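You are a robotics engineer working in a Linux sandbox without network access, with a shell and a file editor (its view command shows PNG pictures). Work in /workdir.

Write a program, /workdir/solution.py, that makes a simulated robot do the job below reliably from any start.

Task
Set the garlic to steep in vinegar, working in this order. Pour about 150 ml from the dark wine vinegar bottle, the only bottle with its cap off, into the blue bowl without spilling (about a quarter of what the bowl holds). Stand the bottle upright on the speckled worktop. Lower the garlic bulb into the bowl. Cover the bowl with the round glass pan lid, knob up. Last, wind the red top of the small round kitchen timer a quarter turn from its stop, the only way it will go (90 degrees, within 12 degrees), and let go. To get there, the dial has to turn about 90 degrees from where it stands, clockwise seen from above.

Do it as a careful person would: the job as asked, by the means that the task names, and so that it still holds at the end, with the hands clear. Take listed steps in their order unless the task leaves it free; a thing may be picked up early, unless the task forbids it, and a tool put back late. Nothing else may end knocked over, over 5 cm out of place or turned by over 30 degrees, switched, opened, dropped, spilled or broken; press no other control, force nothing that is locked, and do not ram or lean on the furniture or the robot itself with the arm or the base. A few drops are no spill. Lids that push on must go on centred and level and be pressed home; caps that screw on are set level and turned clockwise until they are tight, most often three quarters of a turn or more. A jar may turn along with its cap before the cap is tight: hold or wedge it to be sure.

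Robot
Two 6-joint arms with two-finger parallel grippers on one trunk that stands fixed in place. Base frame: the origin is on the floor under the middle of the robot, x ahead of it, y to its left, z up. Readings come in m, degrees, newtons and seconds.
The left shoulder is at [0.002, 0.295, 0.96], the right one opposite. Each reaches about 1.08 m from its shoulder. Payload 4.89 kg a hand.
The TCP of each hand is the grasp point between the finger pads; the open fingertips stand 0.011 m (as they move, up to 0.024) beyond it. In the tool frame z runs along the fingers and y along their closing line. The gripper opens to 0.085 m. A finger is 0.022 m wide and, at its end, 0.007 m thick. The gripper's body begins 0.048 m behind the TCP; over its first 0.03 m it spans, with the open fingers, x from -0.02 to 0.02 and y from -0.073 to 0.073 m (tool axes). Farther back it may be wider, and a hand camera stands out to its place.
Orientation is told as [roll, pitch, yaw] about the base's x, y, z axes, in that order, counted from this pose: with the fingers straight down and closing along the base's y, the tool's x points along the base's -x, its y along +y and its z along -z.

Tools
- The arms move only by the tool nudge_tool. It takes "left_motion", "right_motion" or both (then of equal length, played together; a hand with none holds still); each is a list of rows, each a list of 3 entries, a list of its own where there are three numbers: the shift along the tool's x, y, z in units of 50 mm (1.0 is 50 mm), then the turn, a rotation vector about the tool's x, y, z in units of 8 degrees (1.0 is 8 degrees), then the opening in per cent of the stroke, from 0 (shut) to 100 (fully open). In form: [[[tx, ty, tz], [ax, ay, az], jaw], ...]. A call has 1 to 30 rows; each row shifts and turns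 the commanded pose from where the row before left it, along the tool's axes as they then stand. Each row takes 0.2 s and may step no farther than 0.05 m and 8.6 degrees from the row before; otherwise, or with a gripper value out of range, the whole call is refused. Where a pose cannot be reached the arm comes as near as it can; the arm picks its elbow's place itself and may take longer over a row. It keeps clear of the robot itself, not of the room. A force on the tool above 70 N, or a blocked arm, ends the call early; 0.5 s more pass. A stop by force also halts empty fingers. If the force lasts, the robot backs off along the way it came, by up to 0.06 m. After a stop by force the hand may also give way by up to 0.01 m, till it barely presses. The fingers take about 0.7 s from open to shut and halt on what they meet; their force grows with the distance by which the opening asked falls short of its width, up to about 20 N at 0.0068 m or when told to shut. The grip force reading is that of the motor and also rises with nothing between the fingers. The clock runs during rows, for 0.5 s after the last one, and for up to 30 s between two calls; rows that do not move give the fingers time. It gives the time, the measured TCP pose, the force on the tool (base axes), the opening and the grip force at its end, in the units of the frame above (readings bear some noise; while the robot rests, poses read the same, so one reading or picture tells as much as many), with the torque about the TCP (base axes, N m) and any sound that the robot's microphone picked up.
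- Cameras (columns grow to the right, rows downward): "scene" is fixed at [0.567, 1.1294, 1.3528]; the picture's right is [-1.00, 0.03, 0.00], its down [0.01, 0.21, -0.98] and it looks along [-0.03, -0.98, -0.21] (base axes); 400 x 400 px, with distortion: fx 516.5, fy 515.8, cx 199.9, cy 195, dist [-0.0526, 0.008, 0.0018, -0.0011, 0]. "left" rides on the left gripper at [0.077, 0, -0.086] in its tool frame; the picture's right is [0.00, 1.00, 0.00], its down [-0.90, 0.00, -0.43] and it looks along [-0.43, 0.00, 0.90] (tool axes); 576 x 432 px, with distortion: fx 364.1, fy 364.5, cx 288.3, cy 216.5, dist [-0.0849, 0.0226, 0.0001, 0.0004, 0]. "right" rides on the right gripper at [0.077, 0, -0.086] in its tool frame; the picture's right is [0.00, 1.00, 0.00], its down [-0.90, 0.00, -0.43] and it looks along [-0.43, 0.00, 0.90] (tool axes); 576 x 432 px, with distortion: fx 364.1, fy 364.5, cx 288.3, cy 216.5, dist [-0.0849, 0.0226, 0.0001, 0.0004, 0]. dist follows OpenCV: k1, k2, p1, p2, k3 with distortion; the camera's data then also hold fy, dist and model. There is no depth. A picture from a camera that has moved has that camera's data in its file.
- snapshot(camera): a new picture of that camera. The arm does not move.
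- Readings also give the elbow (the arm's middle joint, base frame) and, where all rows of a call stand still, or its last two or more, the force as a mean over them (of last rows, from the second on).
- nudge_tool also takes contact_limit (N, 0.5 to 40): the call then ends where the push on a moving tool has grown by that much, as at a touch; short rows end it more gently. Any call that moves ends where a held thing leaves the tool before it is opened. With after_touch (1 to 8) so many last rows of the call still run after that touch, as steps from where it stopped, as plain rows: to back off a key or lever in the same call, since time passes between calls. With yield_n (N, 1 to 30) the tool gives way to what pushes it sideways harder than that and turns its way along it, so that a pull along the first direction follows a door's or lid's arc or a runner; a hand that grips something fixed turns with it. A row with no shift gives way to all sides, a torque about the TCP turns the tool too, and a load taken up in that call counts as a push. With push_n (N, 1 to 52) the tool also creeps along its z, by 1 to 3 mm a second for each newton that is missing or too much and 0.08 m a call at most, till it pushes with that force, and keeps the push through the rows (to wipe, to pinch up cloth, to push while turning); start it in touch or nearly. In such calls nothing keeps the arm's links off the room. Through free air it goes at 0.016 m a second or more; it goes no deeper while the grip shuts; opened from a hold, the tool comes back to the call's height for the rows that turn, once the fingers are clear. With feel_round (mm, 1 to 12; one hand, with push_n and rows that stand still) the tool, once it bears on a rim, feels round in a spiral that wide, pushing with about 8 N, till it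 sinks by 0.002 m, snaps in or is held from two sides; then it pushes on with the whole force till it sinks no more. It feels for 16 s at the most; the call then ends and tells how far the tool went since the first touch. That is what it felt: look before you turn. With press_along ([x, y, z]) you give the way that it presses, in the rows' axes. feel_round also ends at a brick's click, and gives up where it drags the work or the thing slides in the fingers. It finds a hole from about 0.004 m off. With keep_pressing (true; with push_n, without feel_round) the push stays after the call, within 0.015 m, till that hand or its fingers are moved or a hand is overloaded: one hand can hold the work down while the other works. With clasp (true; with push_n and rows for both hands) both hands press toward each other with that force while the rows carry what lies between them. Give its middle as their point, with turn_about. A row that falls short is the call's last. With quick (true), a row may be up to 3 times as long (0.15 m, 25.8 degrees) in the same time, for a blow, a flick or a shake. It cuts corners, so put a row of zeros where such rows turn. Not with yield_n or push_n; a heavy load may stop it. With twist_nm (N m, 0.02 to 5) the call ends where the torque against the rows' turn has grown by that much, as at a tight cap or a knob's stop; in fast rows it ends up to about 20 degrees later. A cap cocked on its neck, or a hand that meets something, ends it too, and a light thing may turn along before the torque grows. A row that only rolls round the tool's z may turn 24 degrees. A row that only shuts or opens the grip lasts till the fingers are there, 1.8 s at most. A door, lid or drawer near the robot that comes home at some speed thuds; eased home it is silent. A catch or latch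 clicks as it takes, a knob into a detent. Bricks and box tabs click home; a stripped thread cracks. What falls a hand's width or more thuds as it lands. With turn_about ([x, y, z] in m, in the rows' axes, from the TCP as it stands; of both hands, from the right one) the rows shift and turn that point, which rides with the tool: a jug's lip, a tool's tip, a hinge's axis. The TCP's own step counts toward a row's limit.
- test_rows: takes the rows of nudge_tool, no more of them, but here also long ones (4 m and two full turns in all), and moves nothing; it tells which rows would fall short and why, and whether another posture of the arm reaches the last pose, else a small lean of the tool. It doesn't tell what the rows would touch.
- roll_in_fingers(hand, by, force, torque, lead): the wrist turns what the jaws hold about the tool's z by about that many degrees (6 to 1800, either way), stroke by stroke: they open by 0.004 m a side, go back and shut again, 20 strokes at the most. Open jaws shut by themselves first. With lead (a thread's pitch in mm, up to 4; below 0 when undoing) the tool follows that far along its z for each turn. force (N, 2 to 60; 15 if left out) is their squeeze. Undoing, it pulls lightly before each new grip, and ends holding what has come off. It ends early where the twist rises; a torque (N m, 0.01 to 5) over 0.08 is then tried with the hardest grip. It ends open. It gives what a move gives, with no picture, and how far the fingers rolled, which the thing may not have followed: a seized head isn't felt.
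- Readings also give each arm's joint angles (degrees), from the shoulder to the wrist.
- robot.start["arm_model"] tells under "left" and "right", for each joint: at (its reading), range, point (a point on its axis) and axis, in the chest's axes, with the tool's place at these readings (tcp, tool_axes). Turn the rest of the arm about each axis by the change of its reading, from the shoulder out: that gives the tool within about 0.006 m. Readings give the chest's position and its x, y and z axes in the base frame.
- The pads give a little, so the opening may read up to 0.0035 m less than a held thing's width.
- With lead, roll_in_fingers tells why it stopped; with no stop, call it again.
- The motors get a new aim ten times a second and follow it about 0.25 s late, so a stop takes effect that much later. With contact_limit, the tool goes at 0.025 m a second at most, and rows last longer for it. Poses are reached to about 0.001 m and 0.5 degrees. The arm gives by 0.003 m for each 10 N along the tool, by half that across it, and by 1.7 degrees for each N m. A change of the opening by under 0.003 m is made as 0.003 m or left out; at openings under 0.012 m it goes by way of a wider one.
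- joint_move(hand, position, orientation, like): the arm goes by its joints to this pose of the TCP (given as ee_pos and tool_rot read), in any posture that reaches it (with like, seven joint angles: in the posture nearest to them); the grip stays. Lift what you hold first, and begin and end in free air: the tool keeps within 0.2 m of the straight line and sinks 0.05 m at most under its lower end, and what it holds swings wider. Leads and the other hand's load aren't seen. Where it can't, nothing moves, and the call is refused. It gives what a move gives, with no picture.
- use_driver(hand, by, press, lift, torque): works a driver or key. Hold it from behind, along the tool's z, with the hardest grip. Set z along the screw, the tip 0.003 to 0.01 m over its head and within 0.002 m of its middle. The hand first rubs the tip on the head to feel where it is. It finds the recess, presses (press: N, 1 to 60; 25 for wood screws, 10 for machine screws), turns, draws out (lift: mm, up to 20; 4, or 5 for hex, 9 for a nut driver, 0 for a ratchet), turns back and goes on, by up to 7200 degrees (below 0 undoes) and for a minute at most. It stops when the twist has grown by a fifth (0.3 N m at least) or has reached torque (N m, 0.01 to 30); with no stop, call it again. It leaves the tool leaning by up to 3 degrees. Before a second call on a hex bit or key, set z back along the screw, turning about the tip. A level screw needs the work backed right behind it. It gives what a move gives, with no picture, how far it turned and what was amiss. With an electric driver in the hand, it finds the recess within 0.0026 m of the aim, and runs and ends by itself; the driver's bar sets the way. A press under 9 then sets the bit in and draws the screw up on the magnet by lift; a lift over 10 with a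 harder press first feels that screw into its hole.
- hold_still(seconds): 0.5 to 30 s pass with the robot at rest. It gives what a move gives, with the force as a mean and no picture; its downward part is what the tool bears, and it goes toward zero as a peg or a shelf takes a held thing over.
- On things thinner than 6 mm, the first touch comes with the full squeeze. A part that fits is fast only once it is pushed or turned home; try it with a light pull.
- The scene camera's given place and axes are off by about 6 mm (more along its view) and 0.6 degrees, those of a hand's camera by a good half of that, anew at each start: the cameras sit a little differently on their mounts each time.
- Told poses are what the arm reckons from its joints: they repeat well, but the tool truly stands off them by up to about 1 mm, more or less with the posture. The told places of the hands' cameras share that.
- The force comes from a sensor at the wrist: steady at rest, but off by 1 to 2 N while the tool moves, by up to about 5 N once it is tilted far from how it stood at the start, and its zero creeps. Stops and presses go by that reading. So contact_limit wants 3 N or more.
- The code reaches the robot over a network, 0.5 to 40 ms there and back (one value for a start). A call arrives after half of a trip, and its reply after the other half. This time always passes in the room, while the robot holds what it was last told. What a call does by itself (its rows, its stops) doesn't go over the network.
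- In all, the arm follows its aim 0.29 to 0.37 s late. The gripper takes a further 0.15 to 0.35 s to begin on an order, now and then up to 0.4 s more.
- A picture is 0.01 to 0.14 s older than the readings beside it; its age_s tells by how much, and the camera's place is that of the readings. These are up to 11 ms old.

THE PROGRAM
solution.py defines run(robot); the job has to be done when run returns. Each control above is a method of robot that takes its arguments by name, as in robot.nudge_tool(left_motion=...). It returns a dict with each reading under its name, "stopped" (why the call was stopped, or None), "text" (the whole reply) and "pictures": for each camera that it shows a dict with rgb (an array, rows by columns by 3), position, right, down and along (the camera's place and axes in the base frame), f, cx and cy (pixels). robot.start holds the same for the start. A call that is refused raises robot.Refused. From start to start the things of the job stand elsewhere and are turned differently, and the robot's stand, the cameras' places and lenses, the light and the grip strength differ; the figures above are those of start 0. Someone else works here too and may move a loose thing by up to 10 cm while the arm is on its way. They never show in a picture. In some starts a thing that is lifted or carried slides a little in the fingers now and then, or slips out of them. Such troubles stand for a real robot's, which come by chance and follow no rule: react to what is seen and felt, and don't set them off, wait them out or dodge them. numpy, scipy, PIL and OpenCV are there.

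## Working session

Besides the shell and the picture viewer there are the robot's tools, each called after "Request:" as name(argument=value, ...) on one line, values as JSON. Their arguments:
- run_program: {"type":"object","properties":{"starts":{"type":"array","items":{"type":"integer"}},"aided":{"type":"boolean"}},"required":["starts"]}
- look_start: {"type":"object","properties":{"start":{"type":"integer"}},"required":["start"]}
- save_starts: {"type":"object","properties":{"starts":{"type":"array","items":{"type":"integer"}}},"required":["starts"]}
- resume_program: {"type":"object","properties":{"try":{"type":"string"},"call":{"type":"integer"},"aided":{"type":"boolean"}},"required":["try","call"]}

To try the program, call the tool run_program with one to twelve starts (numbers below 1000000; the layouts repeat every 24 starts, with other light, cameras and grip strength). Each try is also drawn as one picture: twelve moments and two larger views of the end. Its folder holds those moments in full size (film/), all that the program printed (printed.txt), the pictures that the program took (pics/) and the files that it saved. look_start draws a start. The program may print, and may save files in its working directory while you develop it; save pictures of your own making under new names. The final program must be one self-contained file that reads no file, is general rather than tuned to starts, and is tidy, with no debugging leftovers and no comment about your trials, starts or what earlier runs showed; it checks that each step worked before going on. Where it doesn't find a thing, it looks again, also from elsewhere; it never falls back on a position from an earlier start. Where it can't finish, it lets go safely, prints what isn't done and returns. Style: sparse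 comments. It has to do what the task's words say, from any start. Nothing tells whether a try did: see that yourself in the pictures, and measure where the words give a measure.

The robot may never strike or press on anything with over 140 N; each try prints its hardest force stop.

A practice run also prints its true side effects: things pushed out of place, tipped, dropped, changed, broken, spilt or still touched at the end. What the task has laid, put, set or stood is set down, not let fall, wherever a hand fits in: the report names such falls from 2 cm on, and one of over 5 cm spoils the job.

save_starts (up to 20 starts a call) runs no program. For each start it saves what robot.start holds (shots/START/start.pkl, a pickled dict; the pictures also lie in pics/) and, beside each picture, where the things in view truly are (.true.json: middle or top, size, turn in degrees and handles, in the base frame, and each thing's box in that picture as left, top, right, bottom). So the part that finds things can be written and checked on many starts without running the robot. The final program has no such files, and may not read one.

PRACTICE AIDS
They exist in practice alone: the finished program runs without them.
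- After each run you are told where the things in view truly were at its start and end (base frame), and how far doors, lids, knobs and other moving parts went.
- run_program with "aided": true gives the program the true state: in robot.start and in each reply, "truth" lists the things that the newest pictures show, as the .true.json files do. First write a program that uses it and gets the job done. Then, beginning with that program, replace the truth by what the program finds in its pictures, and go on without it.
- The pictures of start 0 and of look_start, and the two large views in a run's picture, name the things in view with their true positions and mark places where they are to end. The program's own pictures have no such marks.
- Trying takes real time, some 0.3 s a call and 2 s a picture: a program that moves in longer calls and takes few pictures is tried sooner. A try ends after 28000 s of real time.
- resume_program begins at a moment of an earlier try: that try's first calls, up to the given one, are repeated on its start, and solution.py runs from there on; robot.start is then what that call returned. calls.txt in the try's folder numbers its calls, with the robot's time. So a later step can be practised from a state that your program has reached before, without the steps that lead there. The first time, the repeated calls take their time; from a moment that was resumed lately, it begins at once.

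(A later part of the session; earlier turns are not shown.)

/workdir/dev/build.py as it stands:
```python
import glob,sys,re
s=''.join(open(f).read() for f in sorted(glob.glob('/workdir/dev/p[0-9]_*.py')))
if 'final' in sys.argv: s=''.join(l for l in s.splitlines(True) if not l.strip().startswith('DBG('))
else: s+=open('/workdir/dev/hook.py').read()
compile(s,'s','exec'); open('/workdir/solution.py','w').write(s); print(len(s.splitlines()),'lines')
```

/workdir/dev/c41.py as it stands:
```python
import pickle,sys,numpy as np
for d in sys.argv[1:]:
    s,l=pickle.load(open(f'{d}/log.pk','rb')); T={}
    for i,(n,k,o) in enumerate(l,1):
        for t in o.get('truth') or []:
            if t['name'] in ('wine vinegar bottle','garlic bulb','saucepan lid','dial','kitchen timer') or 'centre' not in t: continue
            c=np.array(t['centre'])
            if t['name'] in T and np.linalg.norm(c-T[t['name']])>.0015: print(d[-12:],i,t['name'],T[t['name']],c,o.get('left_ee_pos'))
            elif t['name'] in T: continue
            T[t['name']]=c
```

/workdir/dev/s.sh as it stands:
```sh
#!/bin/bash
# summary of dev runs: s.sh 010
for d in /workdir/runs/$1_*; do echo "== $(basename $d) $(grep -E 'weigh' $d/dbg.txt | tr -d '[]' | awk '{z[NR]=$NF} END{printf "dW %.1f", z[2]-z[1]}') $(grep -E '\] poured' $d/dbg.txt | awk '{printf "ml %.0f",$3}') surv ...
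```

Request:
run_program(starts=[51,53,54,56,57,60])

```text
start 51: the program ran to its end; ended at 343 s after 214 calls; force stops 0; side effects: none; picture: runs/014_start51/film.png
truly, at the start (base frame, m): wine vinegar bottle middle [0.804, 0.11, 1.071], turned -159.0 degrees; cereal bowl middle [0.485, -0.145, 0.979], turned 4.0 degrees; corner worktop top [0.68, -0.24, 0.945], turned -90.0 degrees; garlic bulb middle [0.762, 0.025, 0.973], turned -90.0 degrees; saucepan lid middle [0.5, 0.04, 0.974], turned -90.0 degrees; dial middle [0.443, -0.424, 0.993], turned to 0.0 degrees (shut 0.0, open 355.0); mixer lid middle [0.72, -0.37, 1.26], turned -90.0 degrees; mixer jug middle [0.668, -0.37, 1.129], turned -90.0 degrees; kitchen timer middle [0.443, -0.424, 0.962], turned -179.0 degrees; mixer dial middle [0.529, -0.43, 0.989], turned to 0.0 degrees (shut 0.0, open 90.0); jug mixer plug middle [0.47, -0.628, 1.1], turned -180.0 degrees; front large ring knob middle [0.39, 0.54, 0.872], turned to 0.0 degrees (shut 0.0, open 150.0); front small ring knob middle [0.39, 0.425, 0.872], turned to 0.0 degrees (shut 0.0, open 150.0)
truly, at the end (base frame, m): wine vinegar bottle middle [0.639, -0.109, 1.071], turned 168.0 degrees; cereal bowl middle [0.485, -0.145, 0.979], turned 4.0 degrees; corner worktop top [0.68, -0.24, 0.945], turned -90.0 degrees; garlic bulb middle [0.478, -0.138, 0.981], turned -90.0 degrees; saucepan lid middle [0.485, -0.144, 1.042], turned -119.0 degrees; dial middle [0.443, -0.423, 0.993], turned to 91.0 degrees (shut 0.0, open 355.0); jug mixer plug middle [0.47, -0.628, 1.1], turned -180.0 degrees; mixer lid middle [0.72, -0.37, 1.26], turned -90.0 degrees; mixer jug middle [0.668, -0.37, 1.129], turned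 -90.0 degrees; mixer dial middle [0.529, -0.43, 0.989], turned to 0.0 degrees (shut 0.0, open 90.0); kitchen timer middle [0.443, -0.423, 0.962], turned -179.0 degrees; jug mixer cord middle [0.523, -0.584, 0.972]; jug mixer middle [0.694, -0.37, 1.101], turned -90.0 degrees; back small ring knob middle [0.39, 0.31, 0.872], turned to 0.0 degrees (shut 0.0, open 150.0); back large ring knob middle [0.39, 0.195, 0.872], turned to 0.0 degrees (shut 0.0, open 150.0)
truly, parts that move: dial turns from 0 (shut) to 355 (open) degrees: 0 at the start, 0 to 91.7 on the way, 91 at the end; mixer dial turns from 0 (shut) to 90 (open) degrees: 0 at the start, 0 to 0 on the way, 0 at the end; front large ring knob turns from 0 (shut) to 150 (open) degrees: 0 at the start, 0 to 0 on the way, 0 at the end; front small ring knob turns from 0 (shut) to 150 (open) degrees: 0 at the start, 0 to 0 on the way, 0 at the end; back small ring knob turns from 0 (shut) to 150 (open) degrees: 0 at the start, 0 to 0 on the way, 0 at the end; back large ring knob turns from 0 (shut) to 150 (open) degrees: 0 at the start, 0 to 0 on the way, 0 at the end; top corner unit drawer slides from 0 (shut) to 475 (open) mm: 0 at the start, 0 to 0 on the way, 0 at the end
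Done: about 153 ml poured, timer wound by 92 degrees
cpu 67 calls 214 rss 563

start 53: the program ran to its end; ended at 285 s after 175 calls; force stops 0; side effects: none; picture: runs/014_start53/film.png
truly, at the start (base frame, m): wine vinegar bottle middle [0.72, 0.119, 1.071], turned 18.0 degrees; cereal bowl middle [0.56, -0.14, 0.979], turned -90.0 degrees; corner worktop top [0.68, -0.24, 0.945], turned -90.0 degrees; garlic bulb middle [0.762, 0.025, 0.973], turned -90.0 degrees; saucepan lid middle [0.477, 0.051, 0.974], turned 172.0 degrees; dial middle [0.417, -0.38, 0.993], turned to 0.0 degrees (shut 0.0, open 355.0); mixer jug middle [0.667, -0.37, 1.129], turned -90.0 degrees; mixer lid middle [0.72, -0.37, 1.26], turned -90.0 degrees; mixer dial middle [0.529, -0.43, 0.989], turned to 0.0 degrees (shut 0.0, open 90.0); kitchen timer middle [0.417, -0.38, 0.962], turned 50.0 degrees; jug mixer middle [0.694, -0.37, 1.101], turned -90.0 degrees; bicarbonate lid middle [0.728, -0.05, 1.061], turned -162.0 degrees; wine vinegar bottle cap middle [0.72, -0.18, 0.954], turned -90.0 degrees; jug mixer plug middle [0.47, -0.628, 1.1], turned 180.0 degrees; olive oil bottle cap middle [0.846, -0.095, 1.218], turned -98.0 degrees; bicarbonate tub middle [0.728, -0.05, 1.004], turned -162.0 degrees
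truly, at the end (base frame, m): wine vinegar bottle middle [0.628, 0.035, 1.071], turned 18.0 degrees; cereal bowl middle [0.56, -0.14, 0.979], turned -90.0 degrees; corner worktop top [0.68, -0.24, 0.945], turned -90.0 degrees; garlic bulb middle [0.558, -0.135, 0.981], turned -89.0 degrees; saucepan lid middle [0.56, -0.142, 1.042], turned 162.0 degrees; dial middle [0.417, -0.379, 0.993], turned to 91.0 degrees (shut 0.0, open 355.0); jug mixer plug middle [0.47, -0.628, 1.1], turned 180.0 degrees; mixer lid middle [0.72, -0.37, 1.26], turned -90.0 degrees; mixer jug middle [0.667, -0.37, 1.129], turned -90.0 degrees; mixer dial middle [0.529, -0.43, 0.989], turned to 0.0 degrees (shut 0.0, open 90.0); kitchen timer middle [0.417, -0.379, 0.962], turned 50.0 degrees; jug mixer cord middle [0.523, -0.584, 0.972]; jug mixer middle [0.694, -0.37, 1.101], turned -90.0 degrees
truly, parts that move: dial turns from 0 (shut) to 355 (open) degrees: 0 at the start, 0 to 91.8 on the way, 91 at the end; mixer dial turns from 0 (shut) to 90 (open) degrees: 0 at the start, 0 to 0 on the way, 0 at the end; back small ring knob turns from 0 (shut) to 150 (open) degrees: 0 at the start, 0 to 0 on the way, 0 at the end; back large ring knob turns from 0 (shut) to 150 (open) degrees: 0 at the start, 0 to 0 on the way, 0 at the end; front small ring knob turns from 0 (shut) to 150 (open) degrees: 0 at the start, 0 to 0 on the way, 0 at the end; top corner unit drawer slides from 0 (shut) to 475 (open) mm: 0 at the start, 0 to 0 on the way, 0 at the end; second corner unit drawer slides from 0 (shut) to 475 (open) mm: 0 at the start, 0 to 0 on the way, 0 at the end
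Done: about 141 ml poured, timer wound by 92 degrees
cpu 54 calls 175 rss 563

start 54: the program ran to its end; ended at 306 s after 202 calls; force stops 0; side effects: none; picture: runs/014_start54/film.png
truly, at the start (base frame, m): wine vinegar bottle middle [0.804, 0.11, 1.071], turned -159.0 degrees; cereal bowl middle [0.571, -0.143, 0.979], turned 12.0 degrees; corner worktop top [0.68, -0.24, 0.945], turned -90.0 degrees; garlic bulb middle [0.762, 0.025, 0.973], turned -90.0 degrees; saucepan lid middle [0.467, 0.063, 0.974], turned -171.0 degrees; dial middle [0.49, -0.305, 0.993], turned to 0.0 degrees (shut 0.0, open 355.0); front large ring knob middle [0.39, 0.54, 0.872], turned to 0.0 degrees (shut 0.0, open 150.0); mixer lid middle [0.72, -0.37, 1.26], turned -90.0 degrees; kitchen timer middle [0.49, -0.305, 0.962], turned -178.0 degrees; front small ring knob middle [0.39, 0.425, 0.872], turned to 0.0 degrees (shut 0.0, open 150.0); mixer jug middle [0.667, -0.37, 1.129], turned -90.0 degrees
truly, at the end (base frame, m): wine vinegar bottle middle [0.616, 0.059, 1.071], turned -159.0 degrees; cereal bowl middle [0.571, -0.143, 0.979], turned 12.0 degrees; garlic bulb middle [0.571, -0.138, 0.981], turned -87.0 degrees; saucepan lid middle [0.571, -0.142, 1.042], turned 138.0 degrees; dial middle [0.491, -0.306, 0.993], turned to 87.0 degrees (shut 0.0, open 355.0); jug mixer plug middle [0.47, -0.628, 1.1], turned 180.0 degrees; mixer lid middle [0.72, -0.37, 1.26], turned -90.0 degrees; mixer jug middle [0.667, -0.37, 1.129], turned -90.0 degrees; mixer dial middle [0.529, -0.43, 0.989], turned to 0.0 degrees (shut 0.0, open 90.0); kitchen timer middle [0.491, -0.306, 0.962], turned 179.0 degrees; jug mixer cord middle [0.523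, -0.584, 0.972]; jug mixer middle [0.694, -0.37, 1.101], turned -90.0 degrees; back small ring knob middle [0.39, 0.31, 0.872], turned to 0.0 degrees (shut 0.0, open 150.0); back large ring knob middle [0.39, 0.195, 0.872], turned to 0.0 degrees (shut 0.0, open 150.0)
truly, parts that move: dial turns from 0 (shut) to 355 (open) degrees: 0 at the start, 0 to 87.8 on the way, 87 at the end; front large ring knob turns from 0 (shut) to 150 (open) degrees: 0 at the start, 0 to 0 on the way, 0 at the end; front small ring knob turns from 0 (shut) to 150 (open) degrees: 0 at the start, 0 to 0 on the way, 0 at the end; back small ring knob turns from 0 (shut) to 150 (open) degrees: 0 at the start, 0 to 0 on the way, 0 at the end; back large ring knob turns from 0 (shut) to 150 (open) degrees: 0 at the start, 0 to 0 on the way, 0 at the end; mixer dial turns from 0 (shut) to 90 (open) degrees: 0 at the start, 0 to 0 on the way, 0 at the end; top corner unit drawer slides from 0 (shut) to 475 (open) mm: 0 at the start, 0 to 0 on the way, 0 at the end; oven temperature dial turns from 0 (shut) to 260 (open) degrees: 0 at the start, 0 to 0 on the way, 0 at the end
Done: about 157 ml poured, timer wound by 92 degrees
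cpu 58 calls 202 rss 565

start 56: the program ran to its end; ended at 291 s after 185 calls; force stops 0; side effects: none; picture: runs/014_start56/film.png
truly, at the start (base frame, m): wine vinegar bottle middle [0.752, 0.117, 1.071], turned -93.0 degrees; cereal bowl middle [0.538, -0.148, 0.979], turned -7.0 degrees; corner worktop top [0.68, -0.24, 0.945], turned -90.0 degrees; garlic bulb middle [0.762, 0.025, 0.973], turned -90.0 degrees; saucepan lid middle [0.513, 0.07, 0.974], turned -65.0 degrees; dial middle [0.412, -0.437, 0.993], turned to 0.0 degrees (shut 0.0, open 355.0); mixer lid middle [0.72, -0.37, 1.26], turned -90.0 degrees; mixer jug middle [0.667, -0.37, 1.129], turned -90.0 degrees; front large ring knob middle [0.39, 0.54, 0.872], turned to 0.0 degrees (shut 0.0, open 150.0); mixer dial middle [0.529, -0.43, 0.989], turned to 0.0 degrees (shut 0.0, open 90.0); kitchen timer middle [0.412, -0.437, 0.962], turned 74.0 degrees; front small ring knob middle [0.39, 0.425, 0.872], turned to 0.0 degrees (shut 0.0, open 150.0); jug mixer plug middle [0.47, -0.628, 1.1], turned 180.0 degrees; back small ring knob middle [0.39, 0.31, 0.872], turned to 0.0 degrees (shut 0.0, open 150.0); jug mixer middle [0.694, -0.37, 1.101], turned -90.0 degrees
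truly, at the end (base frame, m): wine vinegar bottle middle [0.64, -0.037, 1.071], turned -93.0 degrees; cereal bowl middle [0.538, -0.148, 0.979], turned -7.0 degrees; corner worktop top [0.68, -0.24, 0.945], turned -90.0 degrees; garlic bulb middle [0.528, -0.143, 0.981], turned -85.0 degrees; saucepan lid middle [0.539, -0.149, 1.042], turned -74.0 degrees; dial middle [0.412, -0.438, 0.993], turned to 90.4 degrees (shut 0.0, open 355.0); jug mixer plug middle [0.47, -0.628, 1.1], turned 180.0 degrees; mixer lid middle [0.72, -0.37, 1.26], turned -90.0 degrees; mixer jug middle [0.667, -0.37, 1.129], turned -90.0 degrees; mixer dial middle [0.529, -0.43, 0.989], turned to 0.0 degrees (shut 0.0, open 90.0); kitchen timer middle [0.412, -0.438, 0.962], turned 74.0 degrees; jug mixer cord middle [0.523, -0.584, 0.972]; back small ring knob middle [0.39, 0.31, 0.872], turned to 0.0 degrees (shut 0.0, open 150.0); jug mixer middle [0.694, -0.37, 1.101], turned -90.0 degrees; back large ring knob middle [0.39, 0.195, 0.872], turned to 0.0 degrees (shut 0.0, open 150.0); front small ring knob middle [0.39, 0.425, 0.872], turned to 0.0 degrees (shut 0.0, open 150.0)
truly, parts that move: dial turns from 0 (shut) to 355 (open) degrees: 0 at the start, 0 to 91.1 on the way, 90.4 at the end; front large ring knob turns from 0 (shut) to 150 (open) degrees: 0 at the start, 0 to 0 on the way, 0 at the end; mixer dial turns from 0 (shut) to 90 (open) degrees: 0 at the start, 0 to 0 on the way, 0 at the end; front small ring knob turns from 0 (shut) to 150 (open) degrees: 0 at the start, 0 to 0 on the way, 0 at the end; back small ring knob turns from 0 (shut) to 150 (open) degrees: 0 at the start, 0 to 0 on the way, 0 at the end; back large ring knob turns from 0 (shut) to 150 (open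) degrees: 0 at the start, 0 to 0 on the way, 0 at the end; top corner unit drawer slides from 0 (shut) to 475 (open) mm: 0 at the start, 0 to 0 on the way, 0 at the end; oven temperature dial turns from 0 (shut) to 260 (open) degrees: 0 at the start, 0 to 0 on the way, 0 at the end
Done: about 162 ml poured, timer wound by 92 degrees
cpu 58 calls 185 rss 563

start 57: the program ran to its end; ended at 294 s after 183 calls; force stops 0; side effects: none; picture: runs/014_start57/film.png
truly, at the start (base frame, m): wine vinegar bottle middle [0.779, 0.115, 1.071], turned 95.0 degrees; cereal bowl middle [0.56, -0.14, 0.979], turned -90.0 degrees; corner worktop top [0.68, -0.24, 0.945], turned -90.0 degrees; garlic bulb middle [0.762, 0.025, 0.973], turned -90.0 degrees; saucepan lid middle [0.492, 0.062, 0.974], turned 76.0 degrees; dial middle [0.479, -0.396, 0.993], turned to 0.0 degrees (shut 0.0, open 355.0); mixer lid middle [0.72, -0.37, 1.26], turned -90.0 degrees; mixer jug middle [0.667, -0.37, 1.129], turned -90.0 degrees; kitchen timer middle [0.479, -0.396, 0.962], turned 179.0 degrees; mixer dial middle [0.529, -0.43, 0.989], turned to 0.0 degrees (shut 0.0, open 90.0); jug mixer plug middle [0.47, -0.628, 1.1], turned 180.0 degrees; jug mixer middle [0.694, -0.37, 1.101], turned -90.0 degrees; bicarbonate lid middle [0.728, -0.05, 1.061], turned -162.0 degrees; front large ring knob middle [0.39, 0.54, 0.872], turned to 0.0 degrees (shut 0.0, open 150.0)
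truly, at the end (base frame, m): wine vinegar bottle middle [0.628, -0.011, 1.071], turned 96.0 degrees; cereal bowl middle [0.56, -0.14, 0.979], turned -90.0 degrees; corner worktop top [0.68, -0.24, 0.945], turned -90.0 degrees; garlic bulb middle [0.557, -0.133, 0.981], turned -87.0 degrees; saucepan lid middle [0.559, -0.141, 1.042], turned 24.0 degrees; dial middle [0.478, -0.397, 0.993], turned to 90.8 degrees (shut 0.0, open 355.0); jug mixer plug middle [0.47, -0.628, 1.1], turned 180.0 degrees; mixer lid middle [0.72, -0.37, 1.26], turned -90.0 degrees; mixer jug middle [0.667, -0.37, 1.129], turned -90.0 degrees; mixer dial middle [0.529, -0.43, 0.989], turned to 0.0 degrees (shut 0.0, open 90.0); kitchen timer middle [0.478, -0.397, 0.962], turned 179.0 degrees; jug mixer cord middle [0.523, -0.584, 0.972]; jug mixer middle [0.694, -0.37, 1.101], turned -90.0 degrees; back small ring knob middle [0.39, 0.31, 0.872], turned to 0.0 degrees (shut 0.0, open 150.0); back large ring knob middle [0.39, 0.195, 0.872], turned to 0.0 degrees (shut 0.0, open 150.0); front small ring knob middle [0.39, 0.425, 0.872], turned to 0.0 degrees (shut 0.0, open 150.0)
truly, parts that move: dial turns from 0 (shut) to 355 (open) degrees: 0 at the start, 0 to 91.6 on the way, 90.8 at the end; mixer dial turns from 0 (shut) to 90 (open) degrees: 0 at the start, 0 to 0 on the way, 0 at the end; front large ring knob turns from 0 (shut) to 150 (open) degrees: 0 at the start, 0 to 0 on the way, 0 at the end; back small ring knob turns from 0 (shut) to 150 (open) degrees: 0 at the start, 0 to 0 on the way, 0 at the end; back large ring knob turns from 0 (shut) to 150 (open) degrees: 0 at the start, 0 to 0 on the way, 0 at the end; front small ring knob turns from 0 (shut) to 150 (open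) degrees: 0 at the start, 0 to 0 on the way, 0 at the end; top corner unit drawer slides from 0 (shut) to 475 (open) mm: 0 at the start, 0 to 0 on the way, 0 at the end; oven temperature dial turns from 0 (shut) to 260 (open) degrees: 0 at the start, 0 to 0 on the way, 0 at the end
Done: about 150 ml poured, timer wound by 92 degrees
cpu 56 calls 183 rss 568

start 60: the program ran to its end; ended at 288 s after 188 calls; force stops 0; side effects: none; picture: runs/014_start60/film.png
truly, at the start (base frame, m): wine vinegar bottle middle [0.669, 0.09, 1.071], turned -153.0 degrees; cereal bowl middle [0.56, -0.14, 0.979], turned -90.0 degrees; corner worktop top [0.68, -0.24, 0.945], turned -90.0 degrees; garlic bulb middle [0.762, 0.025, 0.973], turned -90.0 degrees; saucepan lid middle [0.5, 0.04, 0.974], turned -90.0 degrees; dial middle [0.423, -0.215, 0.993], turned to 0.0 degrees (shut 0.0, open 355.0); kitchen timer middle [0.423, -0.215, 0.962], turned 117.0 degrees; front large ring knob middle [0.39, 0.54, 0.872], turned to 0.0 degrees (shut 0.0, open 150.0); front small ring knob middle [0.39, 0.425, 0.872], turned to 0.0 degrees (shut 0.0, open 150.0); mixer lid middle [0.72, -0.37, 1.26], turned -90.0 degrees; mixer jug middle [0.668, -0.37, 1.129], turned -90.0 degrees; back small ring knob middle [0.39, 0.31, 0.872], turned to 0.0 degrees (shut 0.0, open 150.0); mixer dial middle [0.529, -0.43, 0.989], turned to 0.0 degrees (shut 0.0, open 90.0)
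truly, at the end (base frame, m): wine vinegar bottle middle [0.641, -0.025, 1.071], turned -163.0 degrees; cereal bowl middle [0.56, -0.14, 0.979], turned -90.0 degrees; corner worktop top [0.68, -0.24, 0.945], turned -90.0 degrees; garlic bulb middle [0.556, -0.14, 0.981], turned -79.0 degrees; saucepan lid middle [0.559, -0.141, 1.042], turned -140.0 degrees; dial middle [0.424, -0.216, 0.993], turned to 90.4 degrees (shut 0.0, open 355.0); jug mixer plug middle [0.47, -0.628, 1.1], turned -180.0 degrees; mixer lid middle [0.72, -0.37, 1.26], turned -90.0 degrees; mixer jug middle [0.668, -0.37, 1.129], turned -90.0 degrees; mixer dial middle [0.529, -0.43, 0.989], turned to 0.0 degrees (shut 0.0, open 90.0); kitchen timer middle [0.424, -0.216, 0.962], turned 116.0 degrees; jug mixer cord middle [0.523, -0.584, 0.972]; jug mixer middle [0.694, -0.37, 1.101], turned -90.0 degrees; cider vinegar bottle cap middle [0.876, 0.115, 1.166], turned -99.0 degrees
truly, parts that move: dial turns from 0 (shut) to 355 (open) degrees: 0 at the start, 0 to 91.2 on the way, 90.4 at the end; front large ring knob turns from 0 (shut) to 150 (open) degrees: 0 at the start, 0 to 0 on the way, 0 at the end; front small ring knob turns from 0 (shut) to 150 (open) degrees: 0 at the start, 0 to 0 on the way, 0 at the end; back small ring knob turns from 0 (shut) to 150 (open) degrees: 0 at the start, 0 to 0 on the way, 0 at the end; mixer dial turns from 0 (shut) to 90 (open) degrees: 0 at the start, 0 to 0 on the way, 0 at the end; back large ring knob turns from 0 (shut) to 150 (open) degrees: 0 at the start, 0 to 0 on the way, 0 at the end; top corner unit drawer slides from 0 (shut) to 475 (open) mm: 0 at the start, 0 to 0 on the way, 0 at the end
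Done: about 157 ml poured, timer wound by 92 degrees
cpu 56 calls 188 rss 562
```

```bash
cd /workdir && dev/s.sh 014; cd dev; for s in 51 53 54 56 57 60; do python3 c41.py ../runs/014_start$s 2>&1 | tail -3; done; grep -h "hold" ../runs/014_*/dbg.txt | cut -c1-100; cat ../runs/014_start53/dbg.txt | grep -E "tilt|poured" | tail -14
```

```text
== 014_start51 dW 2.3 ml 153 survey 0.62 0.73 0.62 0.8 0.85  gaps 0.0211 0.007 0.0558 0.0227  pour 0.0125 0.0128 0.0128  minroute 0.0022 above 0.005 0.0002 0.0036 0.0  searches 2
== 014_start53 dW 1.1 ml 141 survey 0.54 0.79 0.45 0.81 0.77  gaps 0.0507 0.0058 0.0594 0.0553  pour 0.0184 0.0184  minroute 0.0032 above 0.0001 0.0031 0.0002  searches 0
== 014_start54 dW 1.3 ml 157 survey 0.62 0.75 0.58 0.69 0.85  gaps 0.0185 0.0059 0.0594 0.0241 0.024  pour 0.0186 0.0186  minroute 0.003 above 0.0 0.0028 -0.0001  searches 0
== 014_start56 dW 1.6 ml 162 survey 0.63 0.7 0.53 0.84 0.82  gaps 0.0221 0.0065 0.0594 0.0227  pour 0.0184 0.0184  minroute 0.0012 above 0.0003 0.003 -0.0002  searches 0
== 014_start57 dW 1.7 ml 150 survey 0.48 0.75 0.55 0.85 0.87  gaps 0.0222 0.0066 0.0594 0.0158  pour 0.0182 0.0182  minroute 0.0008 above 0.0001 0.0037 0.0022  searches 0
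== 014_start60 dW 1.3 ml 157 survey 0.59 0.78 0.38 0.83 0.88  gaps 0.0556 0.0044 0.0594 0.0163  pour 0.0172 0.0178  minroute 0.0038 above 0.0003 0.0025 -0.0001  searches 0
[43] hold 0 0.002 0.34 0.34 False
[117] hold -1 0.002 0.37 0.37 False
[124] hold 0 -0.002 0.33 0.33 False
[43] hold 1 0.0 0.29 0.29 False
[107] hold 1 0.0 0.33 0.33 False
[43] hold 0 0.002 0.3 0.3 False
[121] hold 0 0.0 0.33 0.33 False
[43] hold 0 0.0 0.42 0.42 False
[117] hold 1 0.0 0.61 0.61 False
[43] hold 0 -0.002 0.3 0.3 False
[115] hold 0 -0.002 0.31 0.31 False
[43] hold 0 -0.002 0.53 0.53 False
[119] hold 1 0.0 0.52 0.52 False
[77]   tilt 78.7 ml 33.3 flow 5.6 t 125.2 rim 0.67
[79]   tilt 79.2 ml 42.3 flow 9.0 t 126.2 rim 0.72
[81]   tilt 79.5 ml 52.0 flow 9.7 t 127.2 rim 0.71
[83]   tilt 79.7 ml 56.3 flow 3.9 t 128.3 rim 0.72
[85]   tilt 80.3 ml 59.8 flow 3.5 t 129.3 rim 0.7
[87]   tilt 81.0 ml 69.1 flow 9.2 t 130.3 rim 0.7
[89]   tilt 81.2 ml 83.8 flow 13.4 t 131.4 rim 0.72
[91]   tilt 81.1 ml 91.7 flow 7.9 t 132.4 rim 0.72
[93]   tilt 81.4 ml 96.3 flow 4.6 t 133.4 rim 0.71
[95]   tilt 81.9 ml 99.9 flow 3.5 t 134.4 rim 0.65
[97]   tilt 82.4 ml 113.4 flow 11.2 t 135.6 rim 0.63
[99]   tilt 82.1 ml 127.7 flow 14.3 t 136.6 rim 0.68
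[104] poured 140.56920761990105 F [  0.   -2.6 -10.4]
[175] PRINT Done: about 141 ml poured, timer wound by 92 degrees
```

View /workdir/runs/014_start51/film.png

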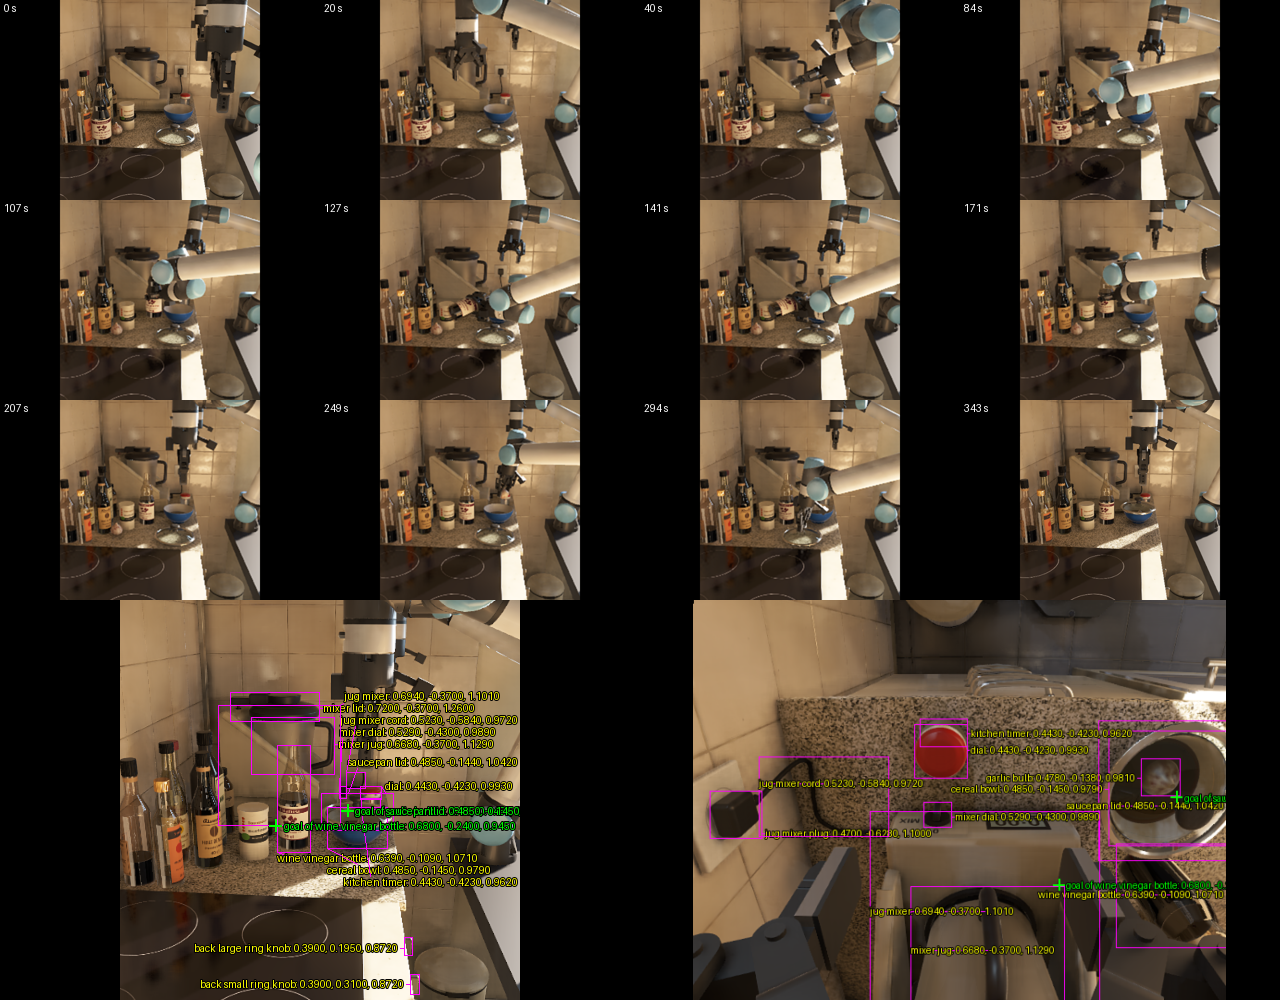

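```bash
cd /workdir && for r in 009 010 011 012 013 014; do dev/s.sh $r; done 2>/dev/null | grep "^==" | awk '$5=="ml" && $4>0.3 && $4<3 {n++; w+=$4; w2+=$4*$4; m+=$6} END{print n, "mean dW", w/n, "sd", sqrt(w2/n-(w/n)^2), "=> ml", w/n/9.81/1.01*1000, "+-", sqrt(w2/n-(w/n)^2)/sqrt(n)/9.81*1000, "gauge", m/n}'; python3 dev/build.py final; cp solution.py dev/final_v1.py
```

```text
30 mean dW 1.53667 sd 0.526297 => ml 155.092 +- 9.79493 gauge 153.367
1369 lines
```

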